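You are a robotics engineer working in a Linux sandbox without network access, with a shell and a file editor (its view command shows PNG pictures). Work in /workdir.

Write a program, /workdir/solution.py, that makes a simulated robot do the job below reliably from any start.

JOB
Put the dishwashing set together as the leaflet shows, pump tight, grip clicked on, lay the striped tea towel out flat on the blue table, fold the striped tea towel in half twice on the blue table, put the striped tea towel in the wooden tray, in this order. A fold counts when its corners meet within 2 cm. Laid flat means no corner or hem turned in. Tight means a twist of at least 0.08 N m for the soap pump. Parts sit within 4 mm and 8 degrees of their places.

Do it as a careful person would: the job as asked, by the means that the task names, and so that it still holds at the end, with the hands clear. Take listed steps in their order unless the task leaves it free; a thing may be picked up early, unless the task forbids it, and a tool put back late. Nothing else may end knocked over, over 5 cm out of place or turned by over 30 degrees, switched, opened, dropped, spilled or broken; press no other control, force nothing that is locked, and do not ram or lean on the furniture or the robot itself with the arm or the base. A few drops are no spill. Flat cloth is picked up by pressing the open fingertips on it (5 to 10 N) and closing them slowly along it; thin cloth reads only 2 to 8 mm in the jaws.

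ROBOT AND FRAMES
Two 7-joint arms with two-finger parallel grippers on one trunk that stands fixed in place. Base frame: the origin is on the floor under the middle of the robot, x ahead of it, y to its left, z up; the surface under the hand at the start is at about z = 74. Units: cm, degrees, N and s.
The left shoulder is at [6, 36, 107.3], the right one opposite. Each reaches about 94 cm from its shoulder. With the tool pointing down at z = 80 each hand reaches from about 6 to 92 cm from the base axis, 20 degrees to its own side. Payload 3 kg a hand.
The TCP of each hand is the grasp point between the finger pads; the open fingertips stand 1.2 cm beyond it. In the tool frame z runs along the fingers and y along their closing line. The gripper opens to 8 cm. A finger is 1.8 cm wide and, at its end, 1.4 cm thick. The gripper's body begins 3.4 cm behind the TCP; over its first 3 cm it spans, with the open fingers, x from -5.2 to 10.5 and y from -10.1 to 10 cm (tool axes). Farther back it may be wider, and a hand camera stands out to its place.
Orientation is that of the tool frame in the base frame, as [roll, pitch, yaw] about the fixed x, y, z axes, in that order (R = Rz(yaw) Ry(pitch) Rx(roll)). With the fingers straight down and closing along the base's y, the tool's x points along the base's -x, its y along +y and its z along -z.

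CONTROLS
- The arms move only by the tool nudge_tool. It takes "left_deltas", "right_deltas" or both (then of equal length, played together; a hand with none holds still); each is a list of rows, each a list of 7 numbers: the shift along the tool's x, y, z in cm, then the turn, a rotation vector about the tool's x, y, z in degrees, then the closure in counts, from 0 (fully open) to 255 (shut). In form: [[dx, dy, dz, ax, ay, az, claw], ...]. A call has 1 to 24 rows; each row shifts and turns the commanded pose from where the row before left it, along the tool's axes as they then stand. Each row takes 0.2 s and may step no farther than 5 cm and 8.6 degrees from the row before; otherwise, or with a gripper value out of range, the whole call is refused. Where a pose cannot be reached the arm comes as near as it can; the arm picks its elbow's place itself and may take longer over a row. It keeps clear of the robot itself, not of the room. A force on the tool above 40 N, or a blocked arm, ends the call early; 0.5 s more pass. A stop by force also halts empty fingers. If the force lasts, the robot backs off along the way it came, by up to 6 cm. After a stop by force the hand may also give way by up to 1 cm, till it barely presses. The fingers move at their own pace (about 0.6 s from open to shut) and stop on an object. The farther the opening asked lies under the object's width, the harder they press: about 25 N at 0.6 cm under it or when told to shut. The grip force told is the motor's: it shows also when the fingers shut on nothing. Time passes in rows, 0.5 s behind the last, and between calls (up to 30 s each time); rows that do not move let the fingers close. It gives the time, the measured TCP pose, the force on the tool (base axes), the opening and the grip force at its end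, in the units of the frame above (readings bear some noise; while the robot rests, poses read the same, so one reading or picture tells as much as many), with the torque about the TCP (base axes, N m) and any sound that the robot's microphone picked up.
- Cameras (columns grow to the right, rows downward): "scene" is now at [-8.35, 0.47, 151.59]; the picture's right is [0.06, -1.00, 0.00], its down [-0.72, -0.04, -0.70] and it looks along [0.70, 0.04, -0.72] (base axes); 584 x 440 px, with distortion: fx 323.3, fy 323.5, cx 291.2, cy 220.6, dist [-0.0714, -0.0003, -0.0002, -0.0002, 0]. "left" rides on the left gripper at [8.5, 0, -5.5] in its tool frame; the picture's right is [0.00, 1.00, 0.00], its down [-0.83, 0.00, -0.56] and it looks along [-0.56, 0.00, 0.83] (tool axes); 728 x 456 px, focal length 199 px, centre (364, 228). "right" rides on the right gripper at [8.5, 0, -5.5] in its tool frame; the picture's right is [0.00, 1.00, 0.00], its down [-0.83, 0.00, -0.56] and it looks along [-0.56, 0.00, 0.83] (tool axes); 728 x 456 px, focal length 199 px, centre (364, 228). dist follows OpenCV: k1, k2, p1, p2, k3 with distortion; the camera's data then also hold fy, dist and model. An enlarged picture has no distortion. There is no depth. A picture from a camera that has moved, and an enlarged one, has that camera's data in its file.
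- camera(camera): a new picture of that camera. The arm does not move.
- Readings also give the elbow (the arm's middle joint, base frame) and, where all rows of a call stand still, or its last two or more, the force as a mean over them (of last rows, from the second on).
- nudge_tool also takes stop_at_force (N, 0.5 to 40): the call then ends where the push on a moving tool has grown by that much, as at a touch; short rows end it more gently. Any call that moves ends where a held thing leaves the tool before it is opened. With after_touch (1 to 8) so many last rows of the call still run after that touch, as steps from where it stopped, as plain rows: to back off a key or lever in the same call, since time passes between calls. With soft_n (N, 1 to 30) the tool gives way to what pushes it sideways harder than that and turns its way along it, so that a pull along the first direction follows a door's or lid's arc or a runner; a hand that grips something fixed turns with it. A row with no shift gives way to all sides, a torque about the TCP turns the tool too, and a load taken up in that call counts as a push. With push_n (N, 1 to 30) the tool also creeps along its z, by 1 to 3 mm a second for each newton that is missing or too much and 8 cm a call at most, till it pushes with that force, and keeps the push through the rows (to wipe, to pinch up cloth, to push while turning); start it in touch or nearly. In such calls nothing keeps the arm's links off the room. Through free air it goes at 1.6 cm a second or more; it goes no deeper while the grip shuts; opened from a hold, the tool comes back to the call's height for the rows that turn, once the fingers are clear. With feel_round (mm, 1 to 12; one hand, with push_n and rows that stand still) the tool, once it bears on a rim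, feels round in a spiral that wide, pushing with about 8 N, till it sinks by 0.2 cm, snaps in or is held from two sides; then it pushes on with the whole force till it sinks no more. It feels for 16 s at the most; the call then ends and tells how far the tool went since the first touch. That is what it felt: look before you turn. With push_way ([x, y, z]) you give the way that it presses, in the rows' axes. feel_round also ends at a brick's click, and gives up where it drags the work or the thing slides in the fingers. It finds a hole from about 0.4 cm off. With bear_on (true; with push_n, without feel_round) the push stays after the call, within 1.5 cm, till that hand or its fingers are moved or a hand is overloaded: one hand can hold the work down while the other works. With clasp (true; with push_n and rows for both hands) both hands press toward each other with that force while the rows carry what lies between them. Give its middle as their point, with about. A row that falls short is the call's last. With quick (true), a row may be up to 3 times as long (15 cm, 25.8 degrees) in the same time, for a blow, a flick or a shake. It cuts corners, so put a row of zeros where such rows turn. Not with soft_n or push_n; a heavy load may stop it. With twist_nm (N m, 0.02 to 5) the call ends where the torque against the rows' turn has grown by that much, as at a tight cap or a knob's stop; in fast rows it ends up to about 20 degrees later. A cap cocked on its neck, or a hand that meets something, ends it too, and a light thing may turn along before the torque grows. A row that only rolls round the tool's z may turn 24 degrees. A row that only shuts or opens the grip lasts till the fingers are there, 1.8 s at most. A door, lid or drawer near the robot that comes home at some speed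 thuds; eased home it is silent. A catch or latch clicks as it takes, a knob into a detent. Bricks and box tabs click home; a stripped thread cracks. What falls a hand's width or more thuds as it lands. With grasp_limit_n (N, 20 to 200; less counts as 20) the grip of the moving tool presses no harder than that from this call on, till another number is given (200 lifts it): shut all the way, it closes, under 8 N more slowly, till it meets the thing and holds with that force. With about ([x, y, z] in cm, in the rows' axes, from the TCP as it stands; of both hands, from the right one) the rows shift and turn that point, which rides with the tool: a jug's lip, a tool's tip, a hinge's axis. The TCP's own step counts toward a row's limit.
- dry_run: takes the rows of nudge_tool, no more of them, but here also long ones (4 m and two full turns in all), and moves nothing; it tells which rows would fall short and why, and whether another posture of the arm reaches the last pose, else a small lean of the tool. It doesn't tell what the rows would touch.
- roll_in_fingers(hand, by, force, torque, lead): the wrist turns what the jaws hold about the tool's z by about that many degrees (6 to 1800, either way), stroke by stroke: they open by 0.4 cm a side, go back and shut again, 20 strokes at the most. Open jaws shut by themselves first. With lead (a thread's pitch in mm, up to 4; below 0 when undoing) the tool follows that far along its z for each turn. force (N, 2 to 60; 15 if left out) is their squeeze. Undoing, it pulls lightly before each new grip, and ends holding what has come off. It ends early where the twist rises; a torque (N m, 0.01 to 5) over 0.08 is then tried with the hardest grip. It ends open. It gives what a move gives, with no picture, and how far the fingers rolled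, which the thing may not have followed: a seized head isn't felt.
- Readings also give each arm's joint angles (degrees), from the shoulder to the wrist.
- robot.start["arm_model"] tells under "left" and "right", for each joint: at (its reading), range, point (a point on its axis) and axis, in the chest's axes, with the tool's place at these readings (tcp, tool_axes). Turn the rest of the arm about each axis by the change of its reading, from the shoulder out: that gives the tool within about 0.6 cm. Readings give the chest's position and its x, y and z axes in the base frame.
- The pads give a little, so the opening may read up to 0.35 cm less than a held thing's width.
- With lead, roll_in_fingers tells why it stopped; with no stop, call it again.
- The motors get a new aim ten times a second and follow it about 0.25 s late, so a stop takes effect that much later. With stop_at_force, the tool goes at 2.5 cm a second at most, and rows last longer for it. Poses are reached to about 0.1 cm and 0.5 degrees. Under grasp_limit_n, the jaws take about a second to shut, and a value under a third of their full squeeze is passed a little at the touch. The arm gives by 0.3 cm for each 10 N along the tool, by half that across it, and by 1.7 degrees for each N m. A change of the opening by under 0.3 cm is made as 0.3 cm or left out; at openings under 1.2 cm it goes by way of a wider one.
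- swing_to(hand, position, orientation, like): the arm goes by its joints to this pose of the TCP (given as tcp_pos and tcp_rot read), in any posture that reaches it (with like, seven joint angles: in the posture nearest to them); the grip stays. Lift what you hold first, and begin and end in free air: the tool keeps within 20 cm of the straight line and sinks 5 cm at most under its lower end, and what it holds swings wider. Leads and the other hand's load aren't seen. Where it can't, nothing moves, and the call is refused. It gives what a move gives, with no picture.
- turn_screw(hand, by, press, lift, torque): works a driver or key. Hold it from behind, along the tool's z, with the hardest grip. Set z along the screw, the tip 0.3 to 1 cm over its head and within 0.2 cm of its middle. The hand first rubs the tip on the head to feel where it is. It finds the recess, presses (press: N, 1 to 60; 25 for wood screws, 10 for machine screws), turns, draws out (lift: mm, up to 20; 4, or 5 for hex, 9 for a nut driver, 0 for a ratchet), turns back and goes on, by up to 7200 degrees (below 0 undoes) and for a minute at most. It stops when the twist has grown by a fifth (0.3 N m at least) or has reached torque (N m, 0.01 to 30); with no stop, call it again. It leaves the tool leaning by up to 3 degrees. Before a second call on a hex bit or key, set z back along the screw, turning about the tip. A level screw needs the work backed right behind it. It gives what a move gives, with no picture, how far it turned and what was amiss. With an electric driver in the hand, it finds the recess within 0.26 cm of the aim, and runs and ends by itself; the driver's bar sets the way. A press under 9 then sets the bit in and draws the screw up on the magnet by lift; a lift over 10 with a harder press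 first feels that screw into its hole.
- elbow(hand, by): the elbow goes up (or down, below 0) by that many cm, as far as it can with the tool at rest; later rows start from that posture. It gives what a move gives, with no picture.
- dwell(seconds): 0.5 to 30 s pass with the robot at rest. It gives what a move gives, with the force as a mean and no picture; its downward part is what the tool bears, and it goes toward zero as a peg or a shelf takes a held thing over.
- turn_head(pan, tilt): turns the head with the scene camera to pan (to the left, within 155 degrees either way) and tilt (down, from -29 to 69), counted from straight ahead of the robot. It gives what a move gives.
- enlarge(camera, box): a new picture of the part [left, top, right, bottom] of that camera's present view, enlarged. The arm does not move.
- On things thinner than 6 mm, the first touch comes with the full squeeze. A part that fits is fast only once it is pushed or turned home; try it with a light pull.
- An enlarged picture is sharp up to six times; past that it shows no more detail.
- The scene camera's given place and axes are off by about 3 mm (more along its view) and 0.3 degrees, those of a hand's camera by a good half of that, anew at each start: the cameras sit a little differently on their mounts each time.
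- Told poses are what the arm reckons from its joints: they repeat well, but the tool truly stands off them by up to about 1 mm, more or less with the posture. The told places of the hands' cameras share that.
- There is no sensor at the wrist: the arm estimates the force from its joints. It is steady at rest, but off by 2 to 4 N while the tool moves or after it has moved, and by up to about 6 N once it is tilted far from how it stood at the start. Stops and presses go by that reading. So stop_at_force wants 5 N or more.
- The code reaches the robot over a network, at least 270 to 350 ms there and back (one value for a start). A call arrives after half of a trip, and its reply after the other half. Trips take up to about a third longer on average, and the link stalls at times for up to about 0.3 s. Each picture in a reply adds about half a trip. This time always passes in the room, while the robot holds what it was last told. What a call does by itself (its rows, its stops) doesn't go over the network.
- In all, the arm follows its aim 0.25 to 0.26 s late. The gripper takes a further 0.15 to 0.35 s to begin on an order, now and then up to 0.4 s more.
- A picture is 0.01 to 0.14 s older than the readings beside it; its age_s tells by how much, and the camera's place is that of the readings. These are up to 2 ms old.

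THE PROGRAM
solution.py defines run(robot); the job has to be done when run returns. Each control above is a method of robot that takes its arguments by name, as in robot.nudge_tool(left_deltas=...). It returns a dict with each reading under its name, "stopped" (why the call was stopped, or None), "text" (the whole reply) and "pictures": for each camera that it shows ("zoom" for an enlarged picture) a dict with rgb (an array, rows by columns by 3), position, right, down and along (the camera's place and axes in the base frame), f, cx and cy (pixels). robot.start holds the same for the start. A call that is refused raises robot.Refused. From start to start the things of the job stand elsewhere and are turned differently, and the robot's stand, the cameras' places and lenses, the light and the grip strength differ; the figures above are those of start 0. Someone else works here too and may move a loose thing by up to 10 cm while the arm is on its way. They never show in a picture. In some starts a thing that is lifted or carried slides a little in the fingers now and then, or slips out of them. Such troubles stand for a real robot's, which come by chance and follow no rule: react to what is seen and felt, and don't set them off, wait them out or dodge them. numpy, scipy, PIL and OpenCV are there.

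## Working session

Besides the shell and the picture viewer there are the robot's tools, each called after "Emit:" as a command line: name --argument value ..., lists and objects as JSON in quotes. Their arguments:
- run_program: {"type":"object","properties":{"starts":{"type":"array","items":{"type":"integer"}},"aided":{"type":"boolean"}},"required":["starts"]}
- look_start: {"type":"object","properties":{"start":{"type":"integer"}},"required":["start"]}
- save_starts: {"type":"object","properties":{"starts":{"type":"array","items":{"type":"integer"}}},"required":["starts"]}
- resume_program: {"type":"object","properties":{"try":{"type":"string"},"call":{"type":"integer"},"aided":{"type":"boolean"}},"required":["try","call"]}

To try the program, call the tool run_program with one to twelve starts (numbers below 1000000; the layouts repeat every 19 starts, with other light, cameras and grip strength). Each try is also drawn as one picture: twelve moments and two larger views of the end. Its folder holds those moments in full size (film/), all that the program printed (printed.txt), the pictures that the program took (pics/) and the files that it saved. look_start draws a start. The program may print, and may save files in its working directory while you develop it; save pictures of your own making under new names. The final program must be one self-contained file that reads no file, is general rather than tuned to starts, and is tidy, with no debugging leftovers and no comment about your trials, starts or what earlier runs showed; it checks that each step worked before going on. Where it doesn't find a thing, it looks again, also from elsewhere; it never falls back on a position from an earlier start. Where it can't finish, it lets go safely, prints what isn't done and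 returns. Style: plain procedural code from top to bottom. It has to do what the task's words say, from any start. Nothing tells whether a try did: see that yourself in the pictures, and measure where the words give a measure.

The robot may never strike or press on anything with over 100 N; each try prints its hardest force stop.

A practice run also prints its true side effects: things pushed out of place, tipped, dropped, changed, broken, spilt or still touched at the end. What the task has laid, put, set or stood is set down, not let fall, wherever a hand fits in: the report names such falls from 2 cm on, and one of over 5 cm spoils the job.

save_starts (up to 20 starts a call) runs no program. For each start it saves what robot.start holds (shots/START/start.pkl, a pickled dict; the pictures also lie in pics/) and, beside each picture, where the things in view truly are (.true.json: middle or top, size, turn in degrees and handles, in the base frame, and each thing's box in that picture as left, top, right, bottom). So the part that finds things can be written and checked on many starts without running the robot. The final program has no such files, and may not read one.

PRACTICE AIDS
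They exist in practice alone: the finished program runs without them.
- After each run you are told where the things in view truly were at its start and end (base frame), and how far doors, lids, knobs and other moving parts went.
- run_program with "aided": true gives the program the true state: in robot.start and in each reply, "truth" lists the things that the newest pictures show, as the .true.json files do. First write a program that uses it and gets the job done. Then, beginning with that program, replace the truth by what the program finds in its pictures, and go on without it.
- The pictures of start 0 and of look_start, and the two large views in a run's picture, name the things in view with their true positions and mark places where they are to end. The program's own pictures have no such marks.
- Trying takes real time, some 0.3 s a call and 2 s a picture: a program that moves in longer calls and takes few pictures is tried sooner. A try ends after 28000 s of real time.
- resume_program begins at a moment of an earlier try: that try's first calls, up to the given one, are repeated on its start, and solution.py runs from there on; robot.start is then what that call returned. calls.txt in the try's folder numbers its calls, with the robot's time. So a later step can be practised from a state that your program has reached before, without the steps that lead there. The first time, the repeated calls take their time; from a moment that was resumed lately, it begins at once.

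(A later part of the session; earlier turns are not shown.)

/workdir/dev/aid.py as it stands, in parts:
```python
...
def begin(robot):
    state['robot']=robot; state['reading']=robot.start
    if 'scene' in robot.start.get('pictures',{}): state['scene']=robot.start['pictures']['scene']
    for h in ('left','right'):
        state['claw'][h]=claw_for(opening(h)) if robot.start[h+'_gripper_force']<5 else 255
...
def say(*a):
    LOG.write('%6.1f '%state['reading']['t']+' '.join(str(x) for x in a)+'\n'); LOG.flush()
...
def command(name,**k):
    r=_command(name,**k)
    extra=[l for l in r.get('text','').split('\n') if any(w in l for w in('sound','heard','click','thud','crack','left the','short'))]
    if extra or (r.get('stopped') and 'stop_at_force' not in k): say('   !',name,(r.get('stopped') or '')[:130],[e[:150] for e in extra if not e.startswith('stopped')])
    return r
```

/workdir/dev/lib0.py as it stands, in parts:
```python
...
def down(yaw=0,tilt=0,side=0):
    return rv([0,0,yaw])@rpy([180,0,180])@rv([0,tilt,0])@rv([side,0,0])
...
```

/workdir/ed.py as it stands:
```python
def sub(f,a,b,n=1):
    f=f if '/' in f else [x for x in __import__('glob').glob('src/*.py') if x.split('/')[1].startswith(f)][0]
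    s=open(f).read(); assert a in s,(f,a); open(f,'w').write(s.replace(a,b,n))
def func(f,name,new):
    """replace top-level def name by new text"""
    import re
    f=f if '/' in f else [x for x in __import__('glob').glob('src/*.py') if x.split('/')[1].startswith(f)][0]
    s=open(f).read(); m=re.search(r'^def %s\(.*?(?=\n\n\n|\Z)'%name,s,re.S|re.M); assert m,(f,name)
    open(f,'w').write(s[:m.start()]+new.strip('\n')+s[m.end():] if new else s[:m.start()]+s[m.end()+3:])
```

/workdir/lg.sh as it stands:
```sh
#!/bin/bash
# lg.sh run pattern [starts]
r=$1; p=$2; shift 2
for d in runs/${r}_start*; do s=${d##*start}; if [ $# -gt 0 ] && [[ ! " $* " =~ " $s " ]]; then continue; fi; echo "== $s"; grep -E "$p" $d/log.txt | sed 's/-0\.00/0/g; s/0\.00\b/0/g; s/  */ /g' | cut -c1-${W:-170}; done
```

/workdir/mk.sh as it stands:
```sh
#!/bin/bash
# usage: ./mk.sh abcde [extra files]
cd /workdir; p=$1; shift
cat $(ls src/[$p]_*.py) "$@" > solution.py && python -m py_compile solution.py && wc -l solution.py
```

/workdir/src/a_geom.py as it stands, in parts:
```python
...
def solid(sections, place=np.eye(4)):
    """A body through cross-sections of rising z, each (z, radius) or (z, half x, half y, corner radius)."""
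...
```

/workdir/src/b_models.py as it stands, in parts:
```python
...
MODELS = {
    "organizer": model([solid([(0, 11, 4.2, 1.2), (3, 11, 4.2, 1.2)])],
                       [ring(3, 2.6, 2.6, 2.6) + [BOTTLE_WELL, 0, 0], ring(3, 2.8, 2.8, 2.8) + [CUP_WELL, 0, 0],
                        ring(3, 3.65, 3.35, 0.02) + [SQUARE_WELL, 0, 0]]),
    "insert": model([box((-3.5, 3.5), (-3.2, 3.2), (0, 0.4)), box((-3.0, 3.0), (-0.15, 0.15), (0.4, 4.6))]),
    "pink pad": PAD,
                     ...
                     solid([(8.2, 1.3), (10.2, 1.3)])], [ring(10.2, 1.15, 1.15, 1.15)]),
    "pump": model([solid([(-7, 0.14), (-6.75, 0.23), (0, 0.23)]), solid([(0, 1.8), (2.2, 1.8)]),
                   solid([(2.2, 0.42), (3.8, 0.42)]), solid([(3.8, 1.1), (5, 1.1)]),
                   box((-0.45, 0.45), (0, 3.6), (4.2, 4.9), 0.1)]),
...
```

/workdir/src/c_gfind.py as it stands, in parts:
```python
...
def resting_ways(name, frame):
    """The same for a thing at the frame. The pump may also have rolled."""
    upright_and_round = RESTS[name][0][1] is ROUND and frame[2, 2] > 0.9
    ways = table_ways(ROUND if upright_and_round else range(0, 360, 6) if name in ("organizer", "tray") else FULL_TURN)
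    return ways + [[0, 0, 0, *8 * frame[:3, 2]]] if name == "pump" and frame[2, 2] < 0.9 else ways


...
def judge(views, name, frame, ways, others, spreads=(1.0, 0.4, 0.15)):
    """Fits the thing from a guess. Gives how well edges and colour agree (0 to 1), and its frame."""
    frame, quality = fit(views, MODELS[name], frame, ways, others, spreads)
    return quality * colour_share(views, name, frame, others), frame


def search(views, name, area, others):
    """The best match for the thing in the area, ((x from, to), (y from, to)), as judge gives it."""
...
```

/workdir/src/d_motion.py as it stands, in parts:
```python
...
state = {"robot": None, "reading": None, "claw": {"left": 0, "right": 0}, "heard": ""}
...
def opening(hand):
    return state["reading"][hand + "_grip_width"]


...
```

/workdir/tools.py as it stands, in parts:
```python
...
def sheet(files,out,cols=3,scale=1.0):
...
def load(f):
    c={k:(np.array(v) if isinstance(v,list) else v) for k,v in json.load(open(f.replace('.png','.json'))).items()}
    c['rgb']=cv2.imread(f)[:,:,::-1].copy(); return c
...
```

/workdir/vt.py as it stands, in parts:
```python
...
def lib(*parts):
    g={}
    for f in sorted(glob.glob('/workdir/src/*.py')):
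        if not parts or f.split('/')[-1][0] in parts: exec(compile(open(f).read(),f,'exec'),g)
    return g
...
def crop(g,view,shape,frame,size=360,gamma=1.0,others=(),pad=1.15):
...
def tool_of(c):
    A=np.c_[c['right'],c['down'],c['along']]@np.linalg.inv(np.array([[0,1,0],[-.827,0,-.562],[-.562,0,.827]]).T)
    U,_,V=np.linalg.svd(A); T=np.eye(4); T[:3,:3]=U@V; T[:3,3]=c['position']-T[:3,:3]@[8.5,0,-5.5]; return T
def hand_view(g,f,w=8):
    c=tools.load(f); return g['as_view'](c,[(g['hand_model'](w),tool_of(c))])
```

```bash
cd /workdir && W=200 ./lg.sh 015 'pad|!|head|pump' 14 | tail -52;  W=200 ./lg.sh 015 'blue pad' 12 | tail -9
```

```text
 132.8 grip pink pad 4.58 12.2 q [-10 7 7 165 -10 38 -1]
 132.8 held pink pad w 4.58 kin e[-0.10 -0.03 -0.08] y0.4 0.48 0.61 slide [-0.83 0 0.34] 5.7
 134.2 ! nudge_tool stopped in row 1 (left hand): the held thing left the tool; the commanded pose is now the measured one []
 134.2 held pink pad w 4.14 kin e[-0.12 -0.03 -0.08] y0.3 0.64 0.66 slide [-1.13 0 0.31] 9.2
 150.0 held pink pad w 4.16 kin e[-0.19 0 -0.12] y0.1 0.33 0.58 slide [0.34 0 0.05] -0.7
 153.7 above pink pad [6.40 1.60 8.40] yaw 0 tilt 1 F [-0.1, 0.8, 1.4] 
 158.4 lowered pink pad 0.12 [6.40 1.70 3.90] yaw 1 tilt 1 F [0.3, 1.2, 4.4] 
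 164.9 verify pink pad 0.77 e[0.11 0.06 0.03] y-0.2 off [0.10 -0.01 -0.03]
 164.9 seated pink pad [6.40 1.70 3.90] yaw 1 tilt 0 F [-0.9, -0.1, -0.4] 
 164.9 plan blue pad 1.82 [37 45 78 69 15 -0] [54 23 80 0 15 -0]
 175.2 recheck blue pad 0.81 e[0 0 0] y0.1
 182.9 ! nudge_tool stopped in row 1 (left hand): the held thing left the tool; the commanded pose is now the measured one []
 182.9 grip blue pad 4.03 3.4 q [-50 12 31 162 19 18 32]
 187.2 SETBACK the fingers shut to 4.03 cm on the blue pad
 190.4 find blue pad 0.86 e[-0.14 -0.01 -0.04] y-0.8
 190.4 plan blue pad 1.81 [37 45 78 69 15 0] [54 23 80 0 15 -0]
 195.8 recheck blue pad 0.80 e[-0.03 -0.06 -0.01] y-0.2
 202.3 grip blue pad 4.99 10.7 q [-51 11 32 162 16 19 34]
 202.3 held blue pad w 4.99 kin e[-0.10 -0.04 -0.08] y0.8 0.39 0.49 slide [-0.50 0 0.21] 4.4
 204.5 ! nudge_tool stopped in row 3 (left hand): the held thing left the tool; the commanded pose is now the measured one []
 204.5 held blue pad w 4.19 kin e[0.22 -0.05 -1.28] y-0.2 0.20 0.39 slide [-2.03 0 2.45] -10.3
 214.3 above blue pad [6.50 -3.00 11.20] yaw 0 tilt 10 F [-0.2, 1.0, 1.6] 
 219.5 lowered blue pad 0.07 [6.50 -2.90 5.70] yaw 0 tilt 10 F [-0.3, 0.3, 1.0] 
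 225.4 verify blue pad 0.60 e[0.89 -0.32 0.46] y0.1 tilt34/0 off [-1.29 -0.32 0.74]
 225.4 seated blue pad [6.50 -1.90 5.10] yaw 0 tilt 34 F [-1.1, 0.1, -0.1] 
 261.4 plan pump 1.87 [35 57 76 95 47 5] [56 37 85 -30 -55 0]
 261.4 aside pump 3.6 [24 1 76 -81 -0 -3] [34 55 74] 0
 267.6 recheck pump 0.09 e[-48.47 -36.98 -2.02] tilt102/103
 267.6 SETBACK the pump is not where it was
 272.0 find pump 0.55 e[2.58 -66.08 0.96] tilt102/102
 272.0 aside brush head 4.0 [36 5 77 -90 -0 -0] [34 55 74] 0
 282.4 recheck brush head 0.61 e[0.02 0.10 0]
 288.9 grip brush head 3.84 29.4 q [0 27 36 144 -51 21 -8]
 288.9 held brush head w 3.84 kin e[0.01 -0.07 -0.01] 0.61 0.60 slide [-0.07 0 -0.01] 1.8
 291.3 ! nudge_tool stopped in row 3 (left hand): the held thing left the tool; the commanded pose is now the measured one []
 291.3 SETBACK the brush head slipped out of the fingers
 295.9 find pump 0.23 e[1.38 -73.11 0.91] tilt102/102
 302.2 find pump 0.33 e[23.63 -55.07 7.12] tilt102/102
 302.2 plan pump 2.02 [24 -2 76 -163 47 5] [56 37 85 -30 -55 0]
 312.6 ! nudge_tool ['heard: thud']
 314.1 recheck pump 0.19 e[-27.39 42.63 -32.97] tilt102/102
 314.1 SETBACK the pump is not where it was
 321.7 find pump 0.29 e[23.50 -56.91 7.61] tilt102/102
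 327.9 find pump 0.42 e[7.63 -37.07 2.48] tilt102/102
 327.9 plan pump 1.58 [45 17 76 16 24 -4] [56 37 85 -30 -78 0]
 335.9 recheck pump 0 e[16.74 -34.35 5.65] tilt102/102
 335.9 SETBACK the pump is not where it was
 338.6 find pump 0.40 e[25.75 -36.22 8.30] tilt102/102
 338.6 plan pump 2.08 [24 14 76 -98 47 -5] [56 37 85 -30 -55 0]
 349.0 recheck pump 0.12 e[-27.28 -19.24 -31.23] tilt102/102
 349.0 SETBACK the pump is not where it was
 349.0 GAVE UP the pump could not be put in its place
 159.1 plan blue pad 2.37 [48 5 78 -90 -0 -0] [61 10 80 4 -0 -0]
 165.9 recheck blue pad 0.84 e[-0.08 0.05 0] y-0.1
 172.3 grip blue pad 4.48 9.0 q [14 29 20 130 -24 24 -36]
 172.3 held blue pad w 4.48 kin e[-0.06 -0.08 -0.05] y-0.1 0.41 0.48 slide [-2.55 0 2.86] 7.8
 178.1 held blue pad w 4.2 kin e[0.01 -0.06 -0.67] y-0.5 0.27 0.45 slide [-1.64 0 2.44] 3.4
 181.7 above blue pad [6.28 -3.35 10.90] yaw 0 tilt 4 F [1.0, -0.9, 0.6] 
 186.9 lowered blue pad 0.10 [6.40 -3.15 5.60] yaw 0 tilt 3 F [1.3, -0.4, 0.5] 
 192.4 verify blue pad 0.59 e[1.03 -0.04 1.23] y0.0 tilt29/0 off [-1.20 -0.15 -0.13]
 192.4 seated blue pad [6.39 -1.85 5.00] yaw 0 tilt 29 F [0.4, -0.3, 0.3] 
```

```bash
cd /workdir && grep -E ' (291\.3|288\.9) s' runs/015_start14/calls.txt; grep -E ' (227\.9|223\.8|225\.[0-9]) s' runs/015_start2/calls.txt; cat > dev/e10.py <<'E'
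def run(robot):
    begin(robot); state['claw']['left']=255
    say(robot.start['text'][:900])
    for k in range(3):
        r=command('dwell',seconds=0.5); say(opening('left'),r['left_gripper_force'],r['left_contact_force'])
    r=robot.camera(camera='left'); say([(t['name'],t['centre']) for t in r['truth'] if 'centre' in t and ('pump' in t['name'] or 'head' in t['name'])], r['text'][:300])
E
./mk.sh a-h dev/aid.py dev/e10.py
```

```text
152 288.9 s nudge_tool
154 291.3 s nudge_tool
104 223.8 s nudge_tool
107 227.9 s nudge_tool
1324 solution.py
```

Emit:
resume_program --try "015_start2" --call 107 --aided true

```text
start 2: the program ran to its end; ended at 233 s after 4 calls; force stops 0; side effects: st pump is still touched; picture: runs/016_start2/film.png
truly, at the start (base frame, cm): stoneware organizer middle [71.3, 22.2, 75.5], turned -100.0 degrees; drain insert middle [56.0, 12.5, 76.3], turned 54.0 degrees; scouring pad middle [44.9, 31.0, 76.5], turned 121.0 degrees; scouring pad middle [50.7, 25.5, 76.5], turned 86.0 degrees; amber soap bottle middle [59.6, 0.3, 79.1], turned -158.0 degrees; brush cup middle [57.9, 24.8, 75.4], turned 114.0 degrees; dish soap cake middle [67.6, -0.1, 74.6], turned 73.0 degrees; pot brush head middle [45.4, 13.6, 76.3], turned 118.0 degrees; soap pump middle [43.0, 43.6, 76.2], turned 127.0 degrees; pot brush grip middle [49.9, 4.2, 75.8], turned 2.0 degrees; striped tea towel middle [67.2, -18.9, 76.6], its own corners [[68.8, -17.4, 74.6], [80.2, -15.6, 76.6], [68.4, -12.4, 76.0], [52.2, -23.0, 74.4]], 17% lying open; blue table top [69.9, -5.0, 74.0], turned -90.0 degrees; tray top [60.0, -42.0, 74.5], turned -90.0 degrees; pump stand middle [57.5, 34.0, 78.2], turned -90.0 degrees; leaflet middle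 [89.1, 27.2, 87.3], turned -89.0 degrees; wooden tray middle [60.0, -42.0, 75.1], turned -90.0 degrees
truly, at the end (base frame, cm): stoneware organizer middle [71.6, 22.0, 75.5], turned -101.0 degrees; drain insert middle [70.3, 15.7, 77.3], turned 80.0 degrees; scouring pad middle [68.6, 16.0, 77.9], turned 79.0 degrees; scouring pad middle [71.9, 15.4, 77.9], turned 79.0 degrees; amber soap bottle middle [73.2, 29.5, 80.1], turned -127.0 degrees; brush cup middle [57.9, 24.8, 75.4], turned 114.0 degrees; dish soap cake middle [67.6, -0.1, 74.6], turned 73.0 degrees; pot brush head middle [45.4, 13.6, 76.3], turned 118.0 degrees; soap pump middle [45.6, 44.3, 80.0], turned 78.0 degrees; pot brush grip middle [49.9, 4.2, 75.8], turned 2.0 degrees; striped tea towel middle [67.2, -18.9, 76.6], its own corners [[68.8, -17.4, 74.6], [80.2, -15.6, 76.6], [68.4, -12.4, 76.0], [52.2, -23.0, 74.4]], 17% lying open; blue table top [69.9, -5.0, 74.0], turned -90.0 degrees; tray top [60.0, -42.0, 74.5], turned -90.0 degrees; pump stand middle [57.5, 34.0, 78.2], turned -90.0 degrees; post cap middle [63.0, 77.0, 75.1], turned -90.0 degrees; post cap middle [63.0, 83.5, 75.1], turned -90.0 degrees
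```

```bash
cd /workdir; cat runs/016_start2/log.txt | cut -c1-400; rm -f v.png; python - <<'E'
import tools,glob
f=sorted(glob.glob('runs/015_start2/pics/*.png')); f=[x for x in f if 100<=int(x.split('/')[-1][:3])<=140]; print([x[-12:] for x in f])
tools.sheet(f[:8]+glob.glob('runs/016_start2/pics/*left.png'),'v.png',3,0.7)
E
```

```text
 227.9 t: 227.9
left_tcp_pos: [46.27, 44.44, 86.23]
left_tcp_rot: [-175.8, -40.0, -108.2]
left_contact_force: [2.4, 2.3, -0.3]
left_ft_torque: [-0.22, 0.23, -0.05]
left_grip_width: 1.1
left_gripper_force: 0.0
left_joint angles: [-15.5, 12.9, -8.0, 137.3, 38.4, 62.4, 21.4]
left_elbow: [20.2, 41.11, 136.29]
right_tcp_pos: [30.0, -57.99, 112.0]
right_tcp_rot: [-179.8, 0.1, 179.9]
right_contact_force: [1.0, 0.2, -1.3]
right_ft_torque: [-0.16, 0.2, -0.1]
right_grip_width: 8.0
right_gripper_force: 0.0
right_joint angles: [-15.0, -46.6, -22.2, 149.3, -16.6, 75.4, -26.4]
right_elbow: [-11.89, -34.38, 134.6]
left joints allow a turn about the tool's z of: [230.0, -100.0]
chest position: [-0.02, 0.01, 107.3]
chest axes: [[1.0, 0.0, 0.0002], [0.0, 1.0, 0.0], [-0.0002, 0.0, 1.0]]
head pan, tilt: [-2.4, 46.0]
stopped in row 5 (left hand): the held thing left the tool; the commanded pose is now the measured 
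 229.3 0.3 34.3 [3.1, 2.3, 1.5]
 230.7 0.31 33.9 [3.3, 2.3, 1.9]
 232.1 0.31 34.5 [2.6, 3.1, 1.4]
 232.1 [('pot brush head', [45.4, 13.6, 76.3]), ('soap pump', [45.6, 44.3, 80.0]), ('pump stand', [57.5, 34.0, 78.2])] taken
['100_zoom.png', '104_zoom.png', '108_zoom.png', '109_zoom.png', '118_zoom.png', '124_zoom.png', '128_zoom.png', '133_zoom.png', '137_zoom.png', '140_zoom.png']
```

View /workdir/v.png

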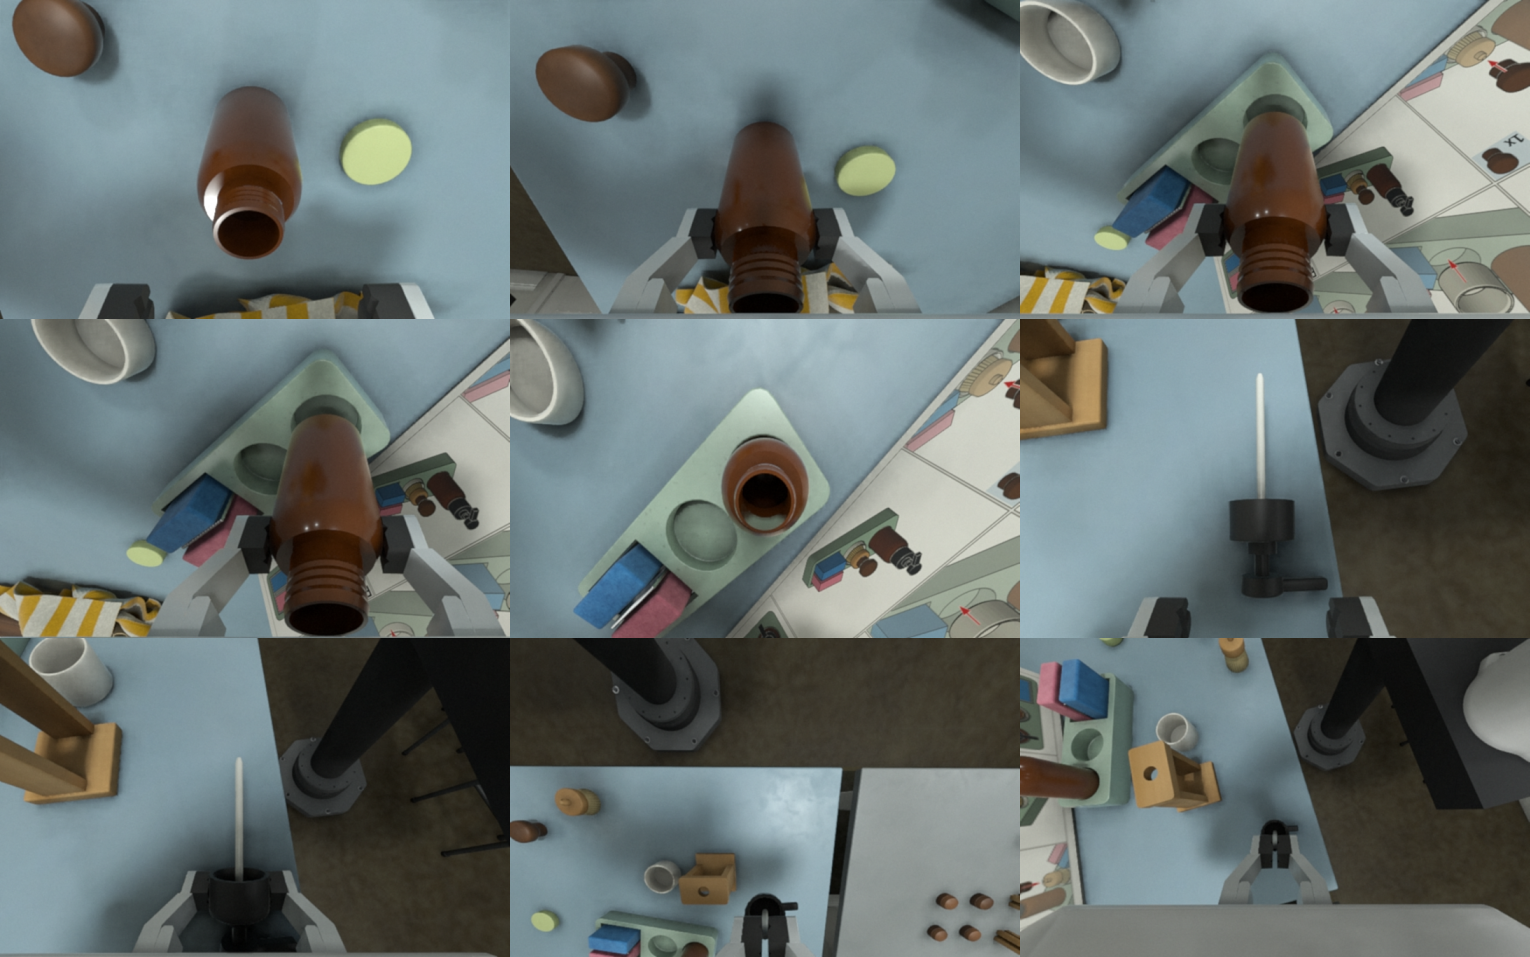

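```bash
cd /workdir
./lg.sh 015 'find pump' 14 | head -3; ./lg.sh 015 'insert|target' 2 | head -12; rm -f v.png; python - <<'E'
import sys
from vt import *
g=lib('a','b','c'); globals().update(g)
f=sorted(glob.glob('runs/015_start14/pics/*.png')); print([x[-12:-9] for x in f][-14:])
ims=[cv2.imread(x) for x in (f[4],f[-5],f[-7])]
for s,k in ((2,'124'),):
    v=hand_view(g,f'runs/015_start2/pics/{k}_zoom.png',5.2)
    q,F=search([v],'pump',((40,48),(40,50)),[]); q,F=judge([v],'pump',F,resting_ways('pump',F),[],(1,.5,.2,.1)); print(q)
    ims.append(crop(g,v,MODELS['pump'],F,456,gamma=.45,pad=1.05))
    ims.append(crop(g,v,{**MODELS['pump'],'points':MODELS['pump']['points'][MODELS['pump']['points'][:,2]>-.5]},F,456,gamma=.4,pad=1.1))
f=[x for x in sorted(glob.glob('runs/015_start17/pics/*.png'))]; print([x[-12:-9] for x in f][-18:])
ims.append(cv2.imread(f[-16]))
tools.sheet(ims,'v.png',3,0.8)
E
```

```text
== 14
 32.6 find pump 0.33 e[58.89 12.92 0.63] tilt102/102
 272.0 find pump 0.55 e[2.58 -66.08 0.96] tilt102/102
== 2
 37.1 find insert 0.62 e[-0.05 -0.07 0] y0.7
 37.1 plan insert 2.37 [56 13 78 -125 -0 -0] [70 16 79 -100 -0 -0]
 76.4 recheck insert 0.64 e[0.03 0.05 0] y-0.2
 83.3 grip insert 0.28 34.0 q [5 33 18 124 -23 26 -85]
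 83.3 held insert w 0.28 kin e[0.04 0.04 0.01] y-0.2 0.34 0.43 slide [-0.41 0 0.45] -1.7
 87.8 held insert w 0.28 kin e[0.07 0.01 -0.04] y-0.5 0.42 0.53 slide [0.38 0 -0.53] 1.8
 87.8 target organizer 0.66 e[0 0.11 0] y-0.4
 91.7 above insert [6.91 0 5.20] yaw 180 tilt 2 F [0.4, -0.3, -1.3] 
 93.2 feel insert [6.89 0.10 5.20] yaw 180 tilt 2 F [0.5, -0.4, -0.7] stopped in row 3 (left hand): the force on the too
 106.4 lowered insert 0.50 [6.43 -0.07 3.30] yaw 181 tilt 0 F [1.6, 1.3, -1.1] stopped in row 3 (left hand): it sank and bears ag
 112.7 verify insert 0.52 e[0.01 0.11 0.21] y-0.1 off [0.16 -0.19 -0.21]
['170', '172', '177', '181', '185', '187', '193', '196', '198', '203', '205', '209', '210', '213']
0.47173556941172967
['151', '160', '165', '169', '172', '173', '176', '179', '180', '182', '186', '187', '189', '193', '194', '196', '197', '200']
```

View /workdir/v.png

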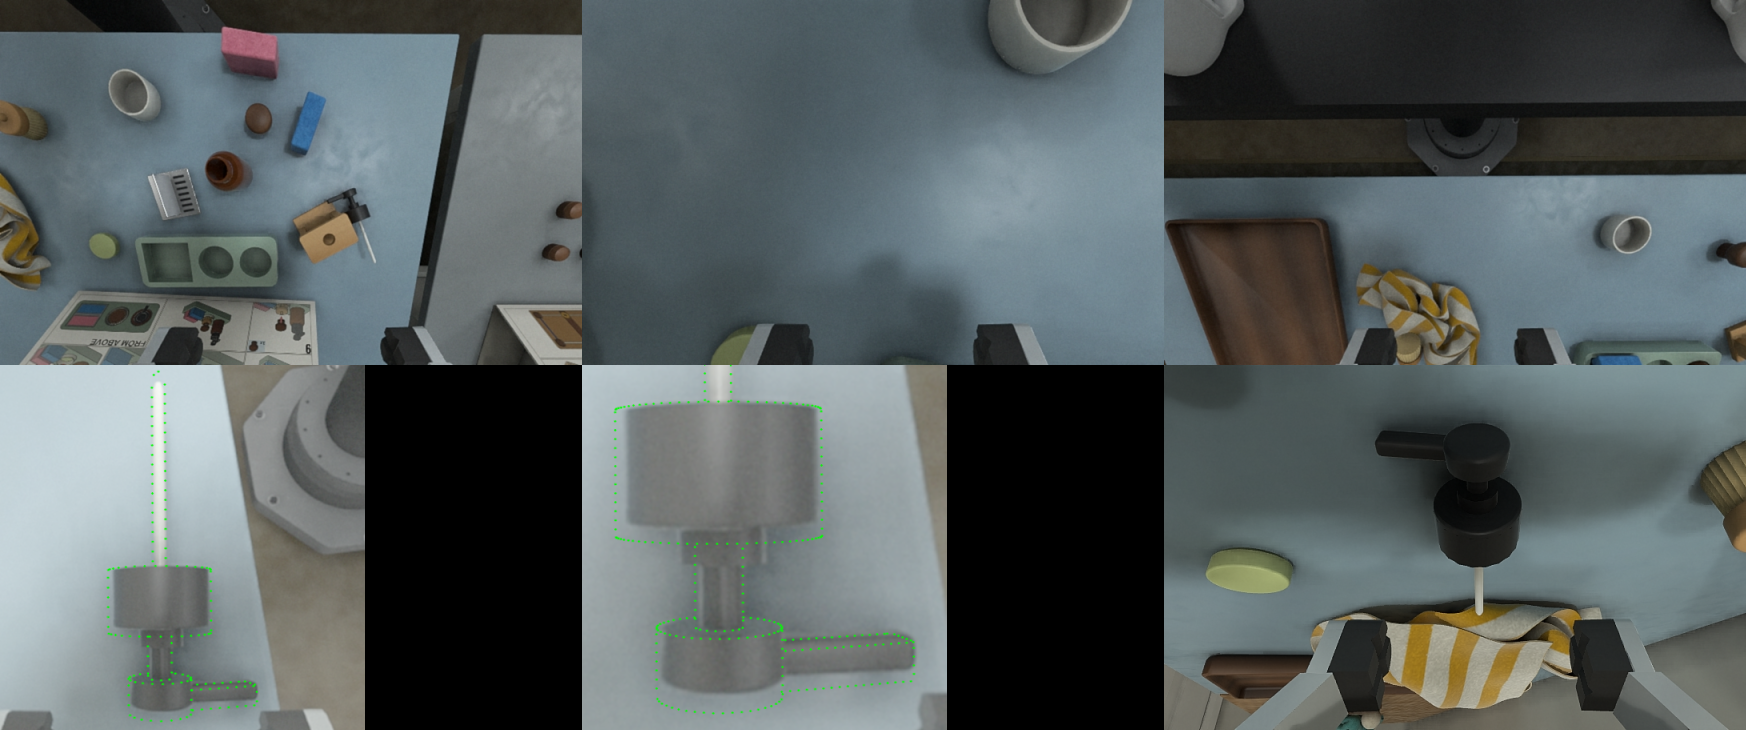

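```bash
cd /workdir && python - <<'E'
from ed import *
sub('b_','''solid([(0, 1.8), (2.2, 1.8)]),
                   solid([(2.2, 0.42), (3.8, 0.42)]), solid([(3.8, 1.1), (5, 1.1)]),''','''solid([(0, 1.8), (2.1, 1.8)]),
                   solid([(2.1, 0.75), (2.7, 0.75)]), solid([(2.7, 0.4), (3.8, 0.4)]), solid([(3.8, 1.1), (5, 1.1)]),''')
E
rm -f v.png; python - <<'E'
from vt import *
g=lib('a','b','c'); globals().update(g); ims=[]
for s,k,e,a in ((2,'124',(.37,-.01,-.58),(44,45)),(17,'169',(.18,.04,-.19),(48,9))):
    f=f'runs/015_start{s}/pics/{k}_zoom.png'; v=hand_view(g,f,5.2); v['position']+=tool_of(tools.load(f))[:3,:3]@e
    q,F=search([v],'pump',((a[0]-5,a[0]+5),(a[1]-5,a[1]+5)),[]); q,F=judge([v],'pump',F,resting_ways('pump',F),[],(1,.5,.2,.1)); print(q,F[:3,3])
    ims.append(crop(g,v,MODELS['pump'],F,456,gamma=.45,pad=1.05))
    ims.append(crop(g,v,{**MODELS['pump'],'points':MODELS['pump']['points'][MODELS['pump']['points'][:,2]>-.5]},F,456,gamma=.4,pad=1.1))
tools.sheet(ims,'v.png',4)
E
```

```text
0.5139012184239276 [44.09944681 44.6163033  76.26967493]
0.4166061972202572 [48.63383264  9.61748019 76.26967493]
```

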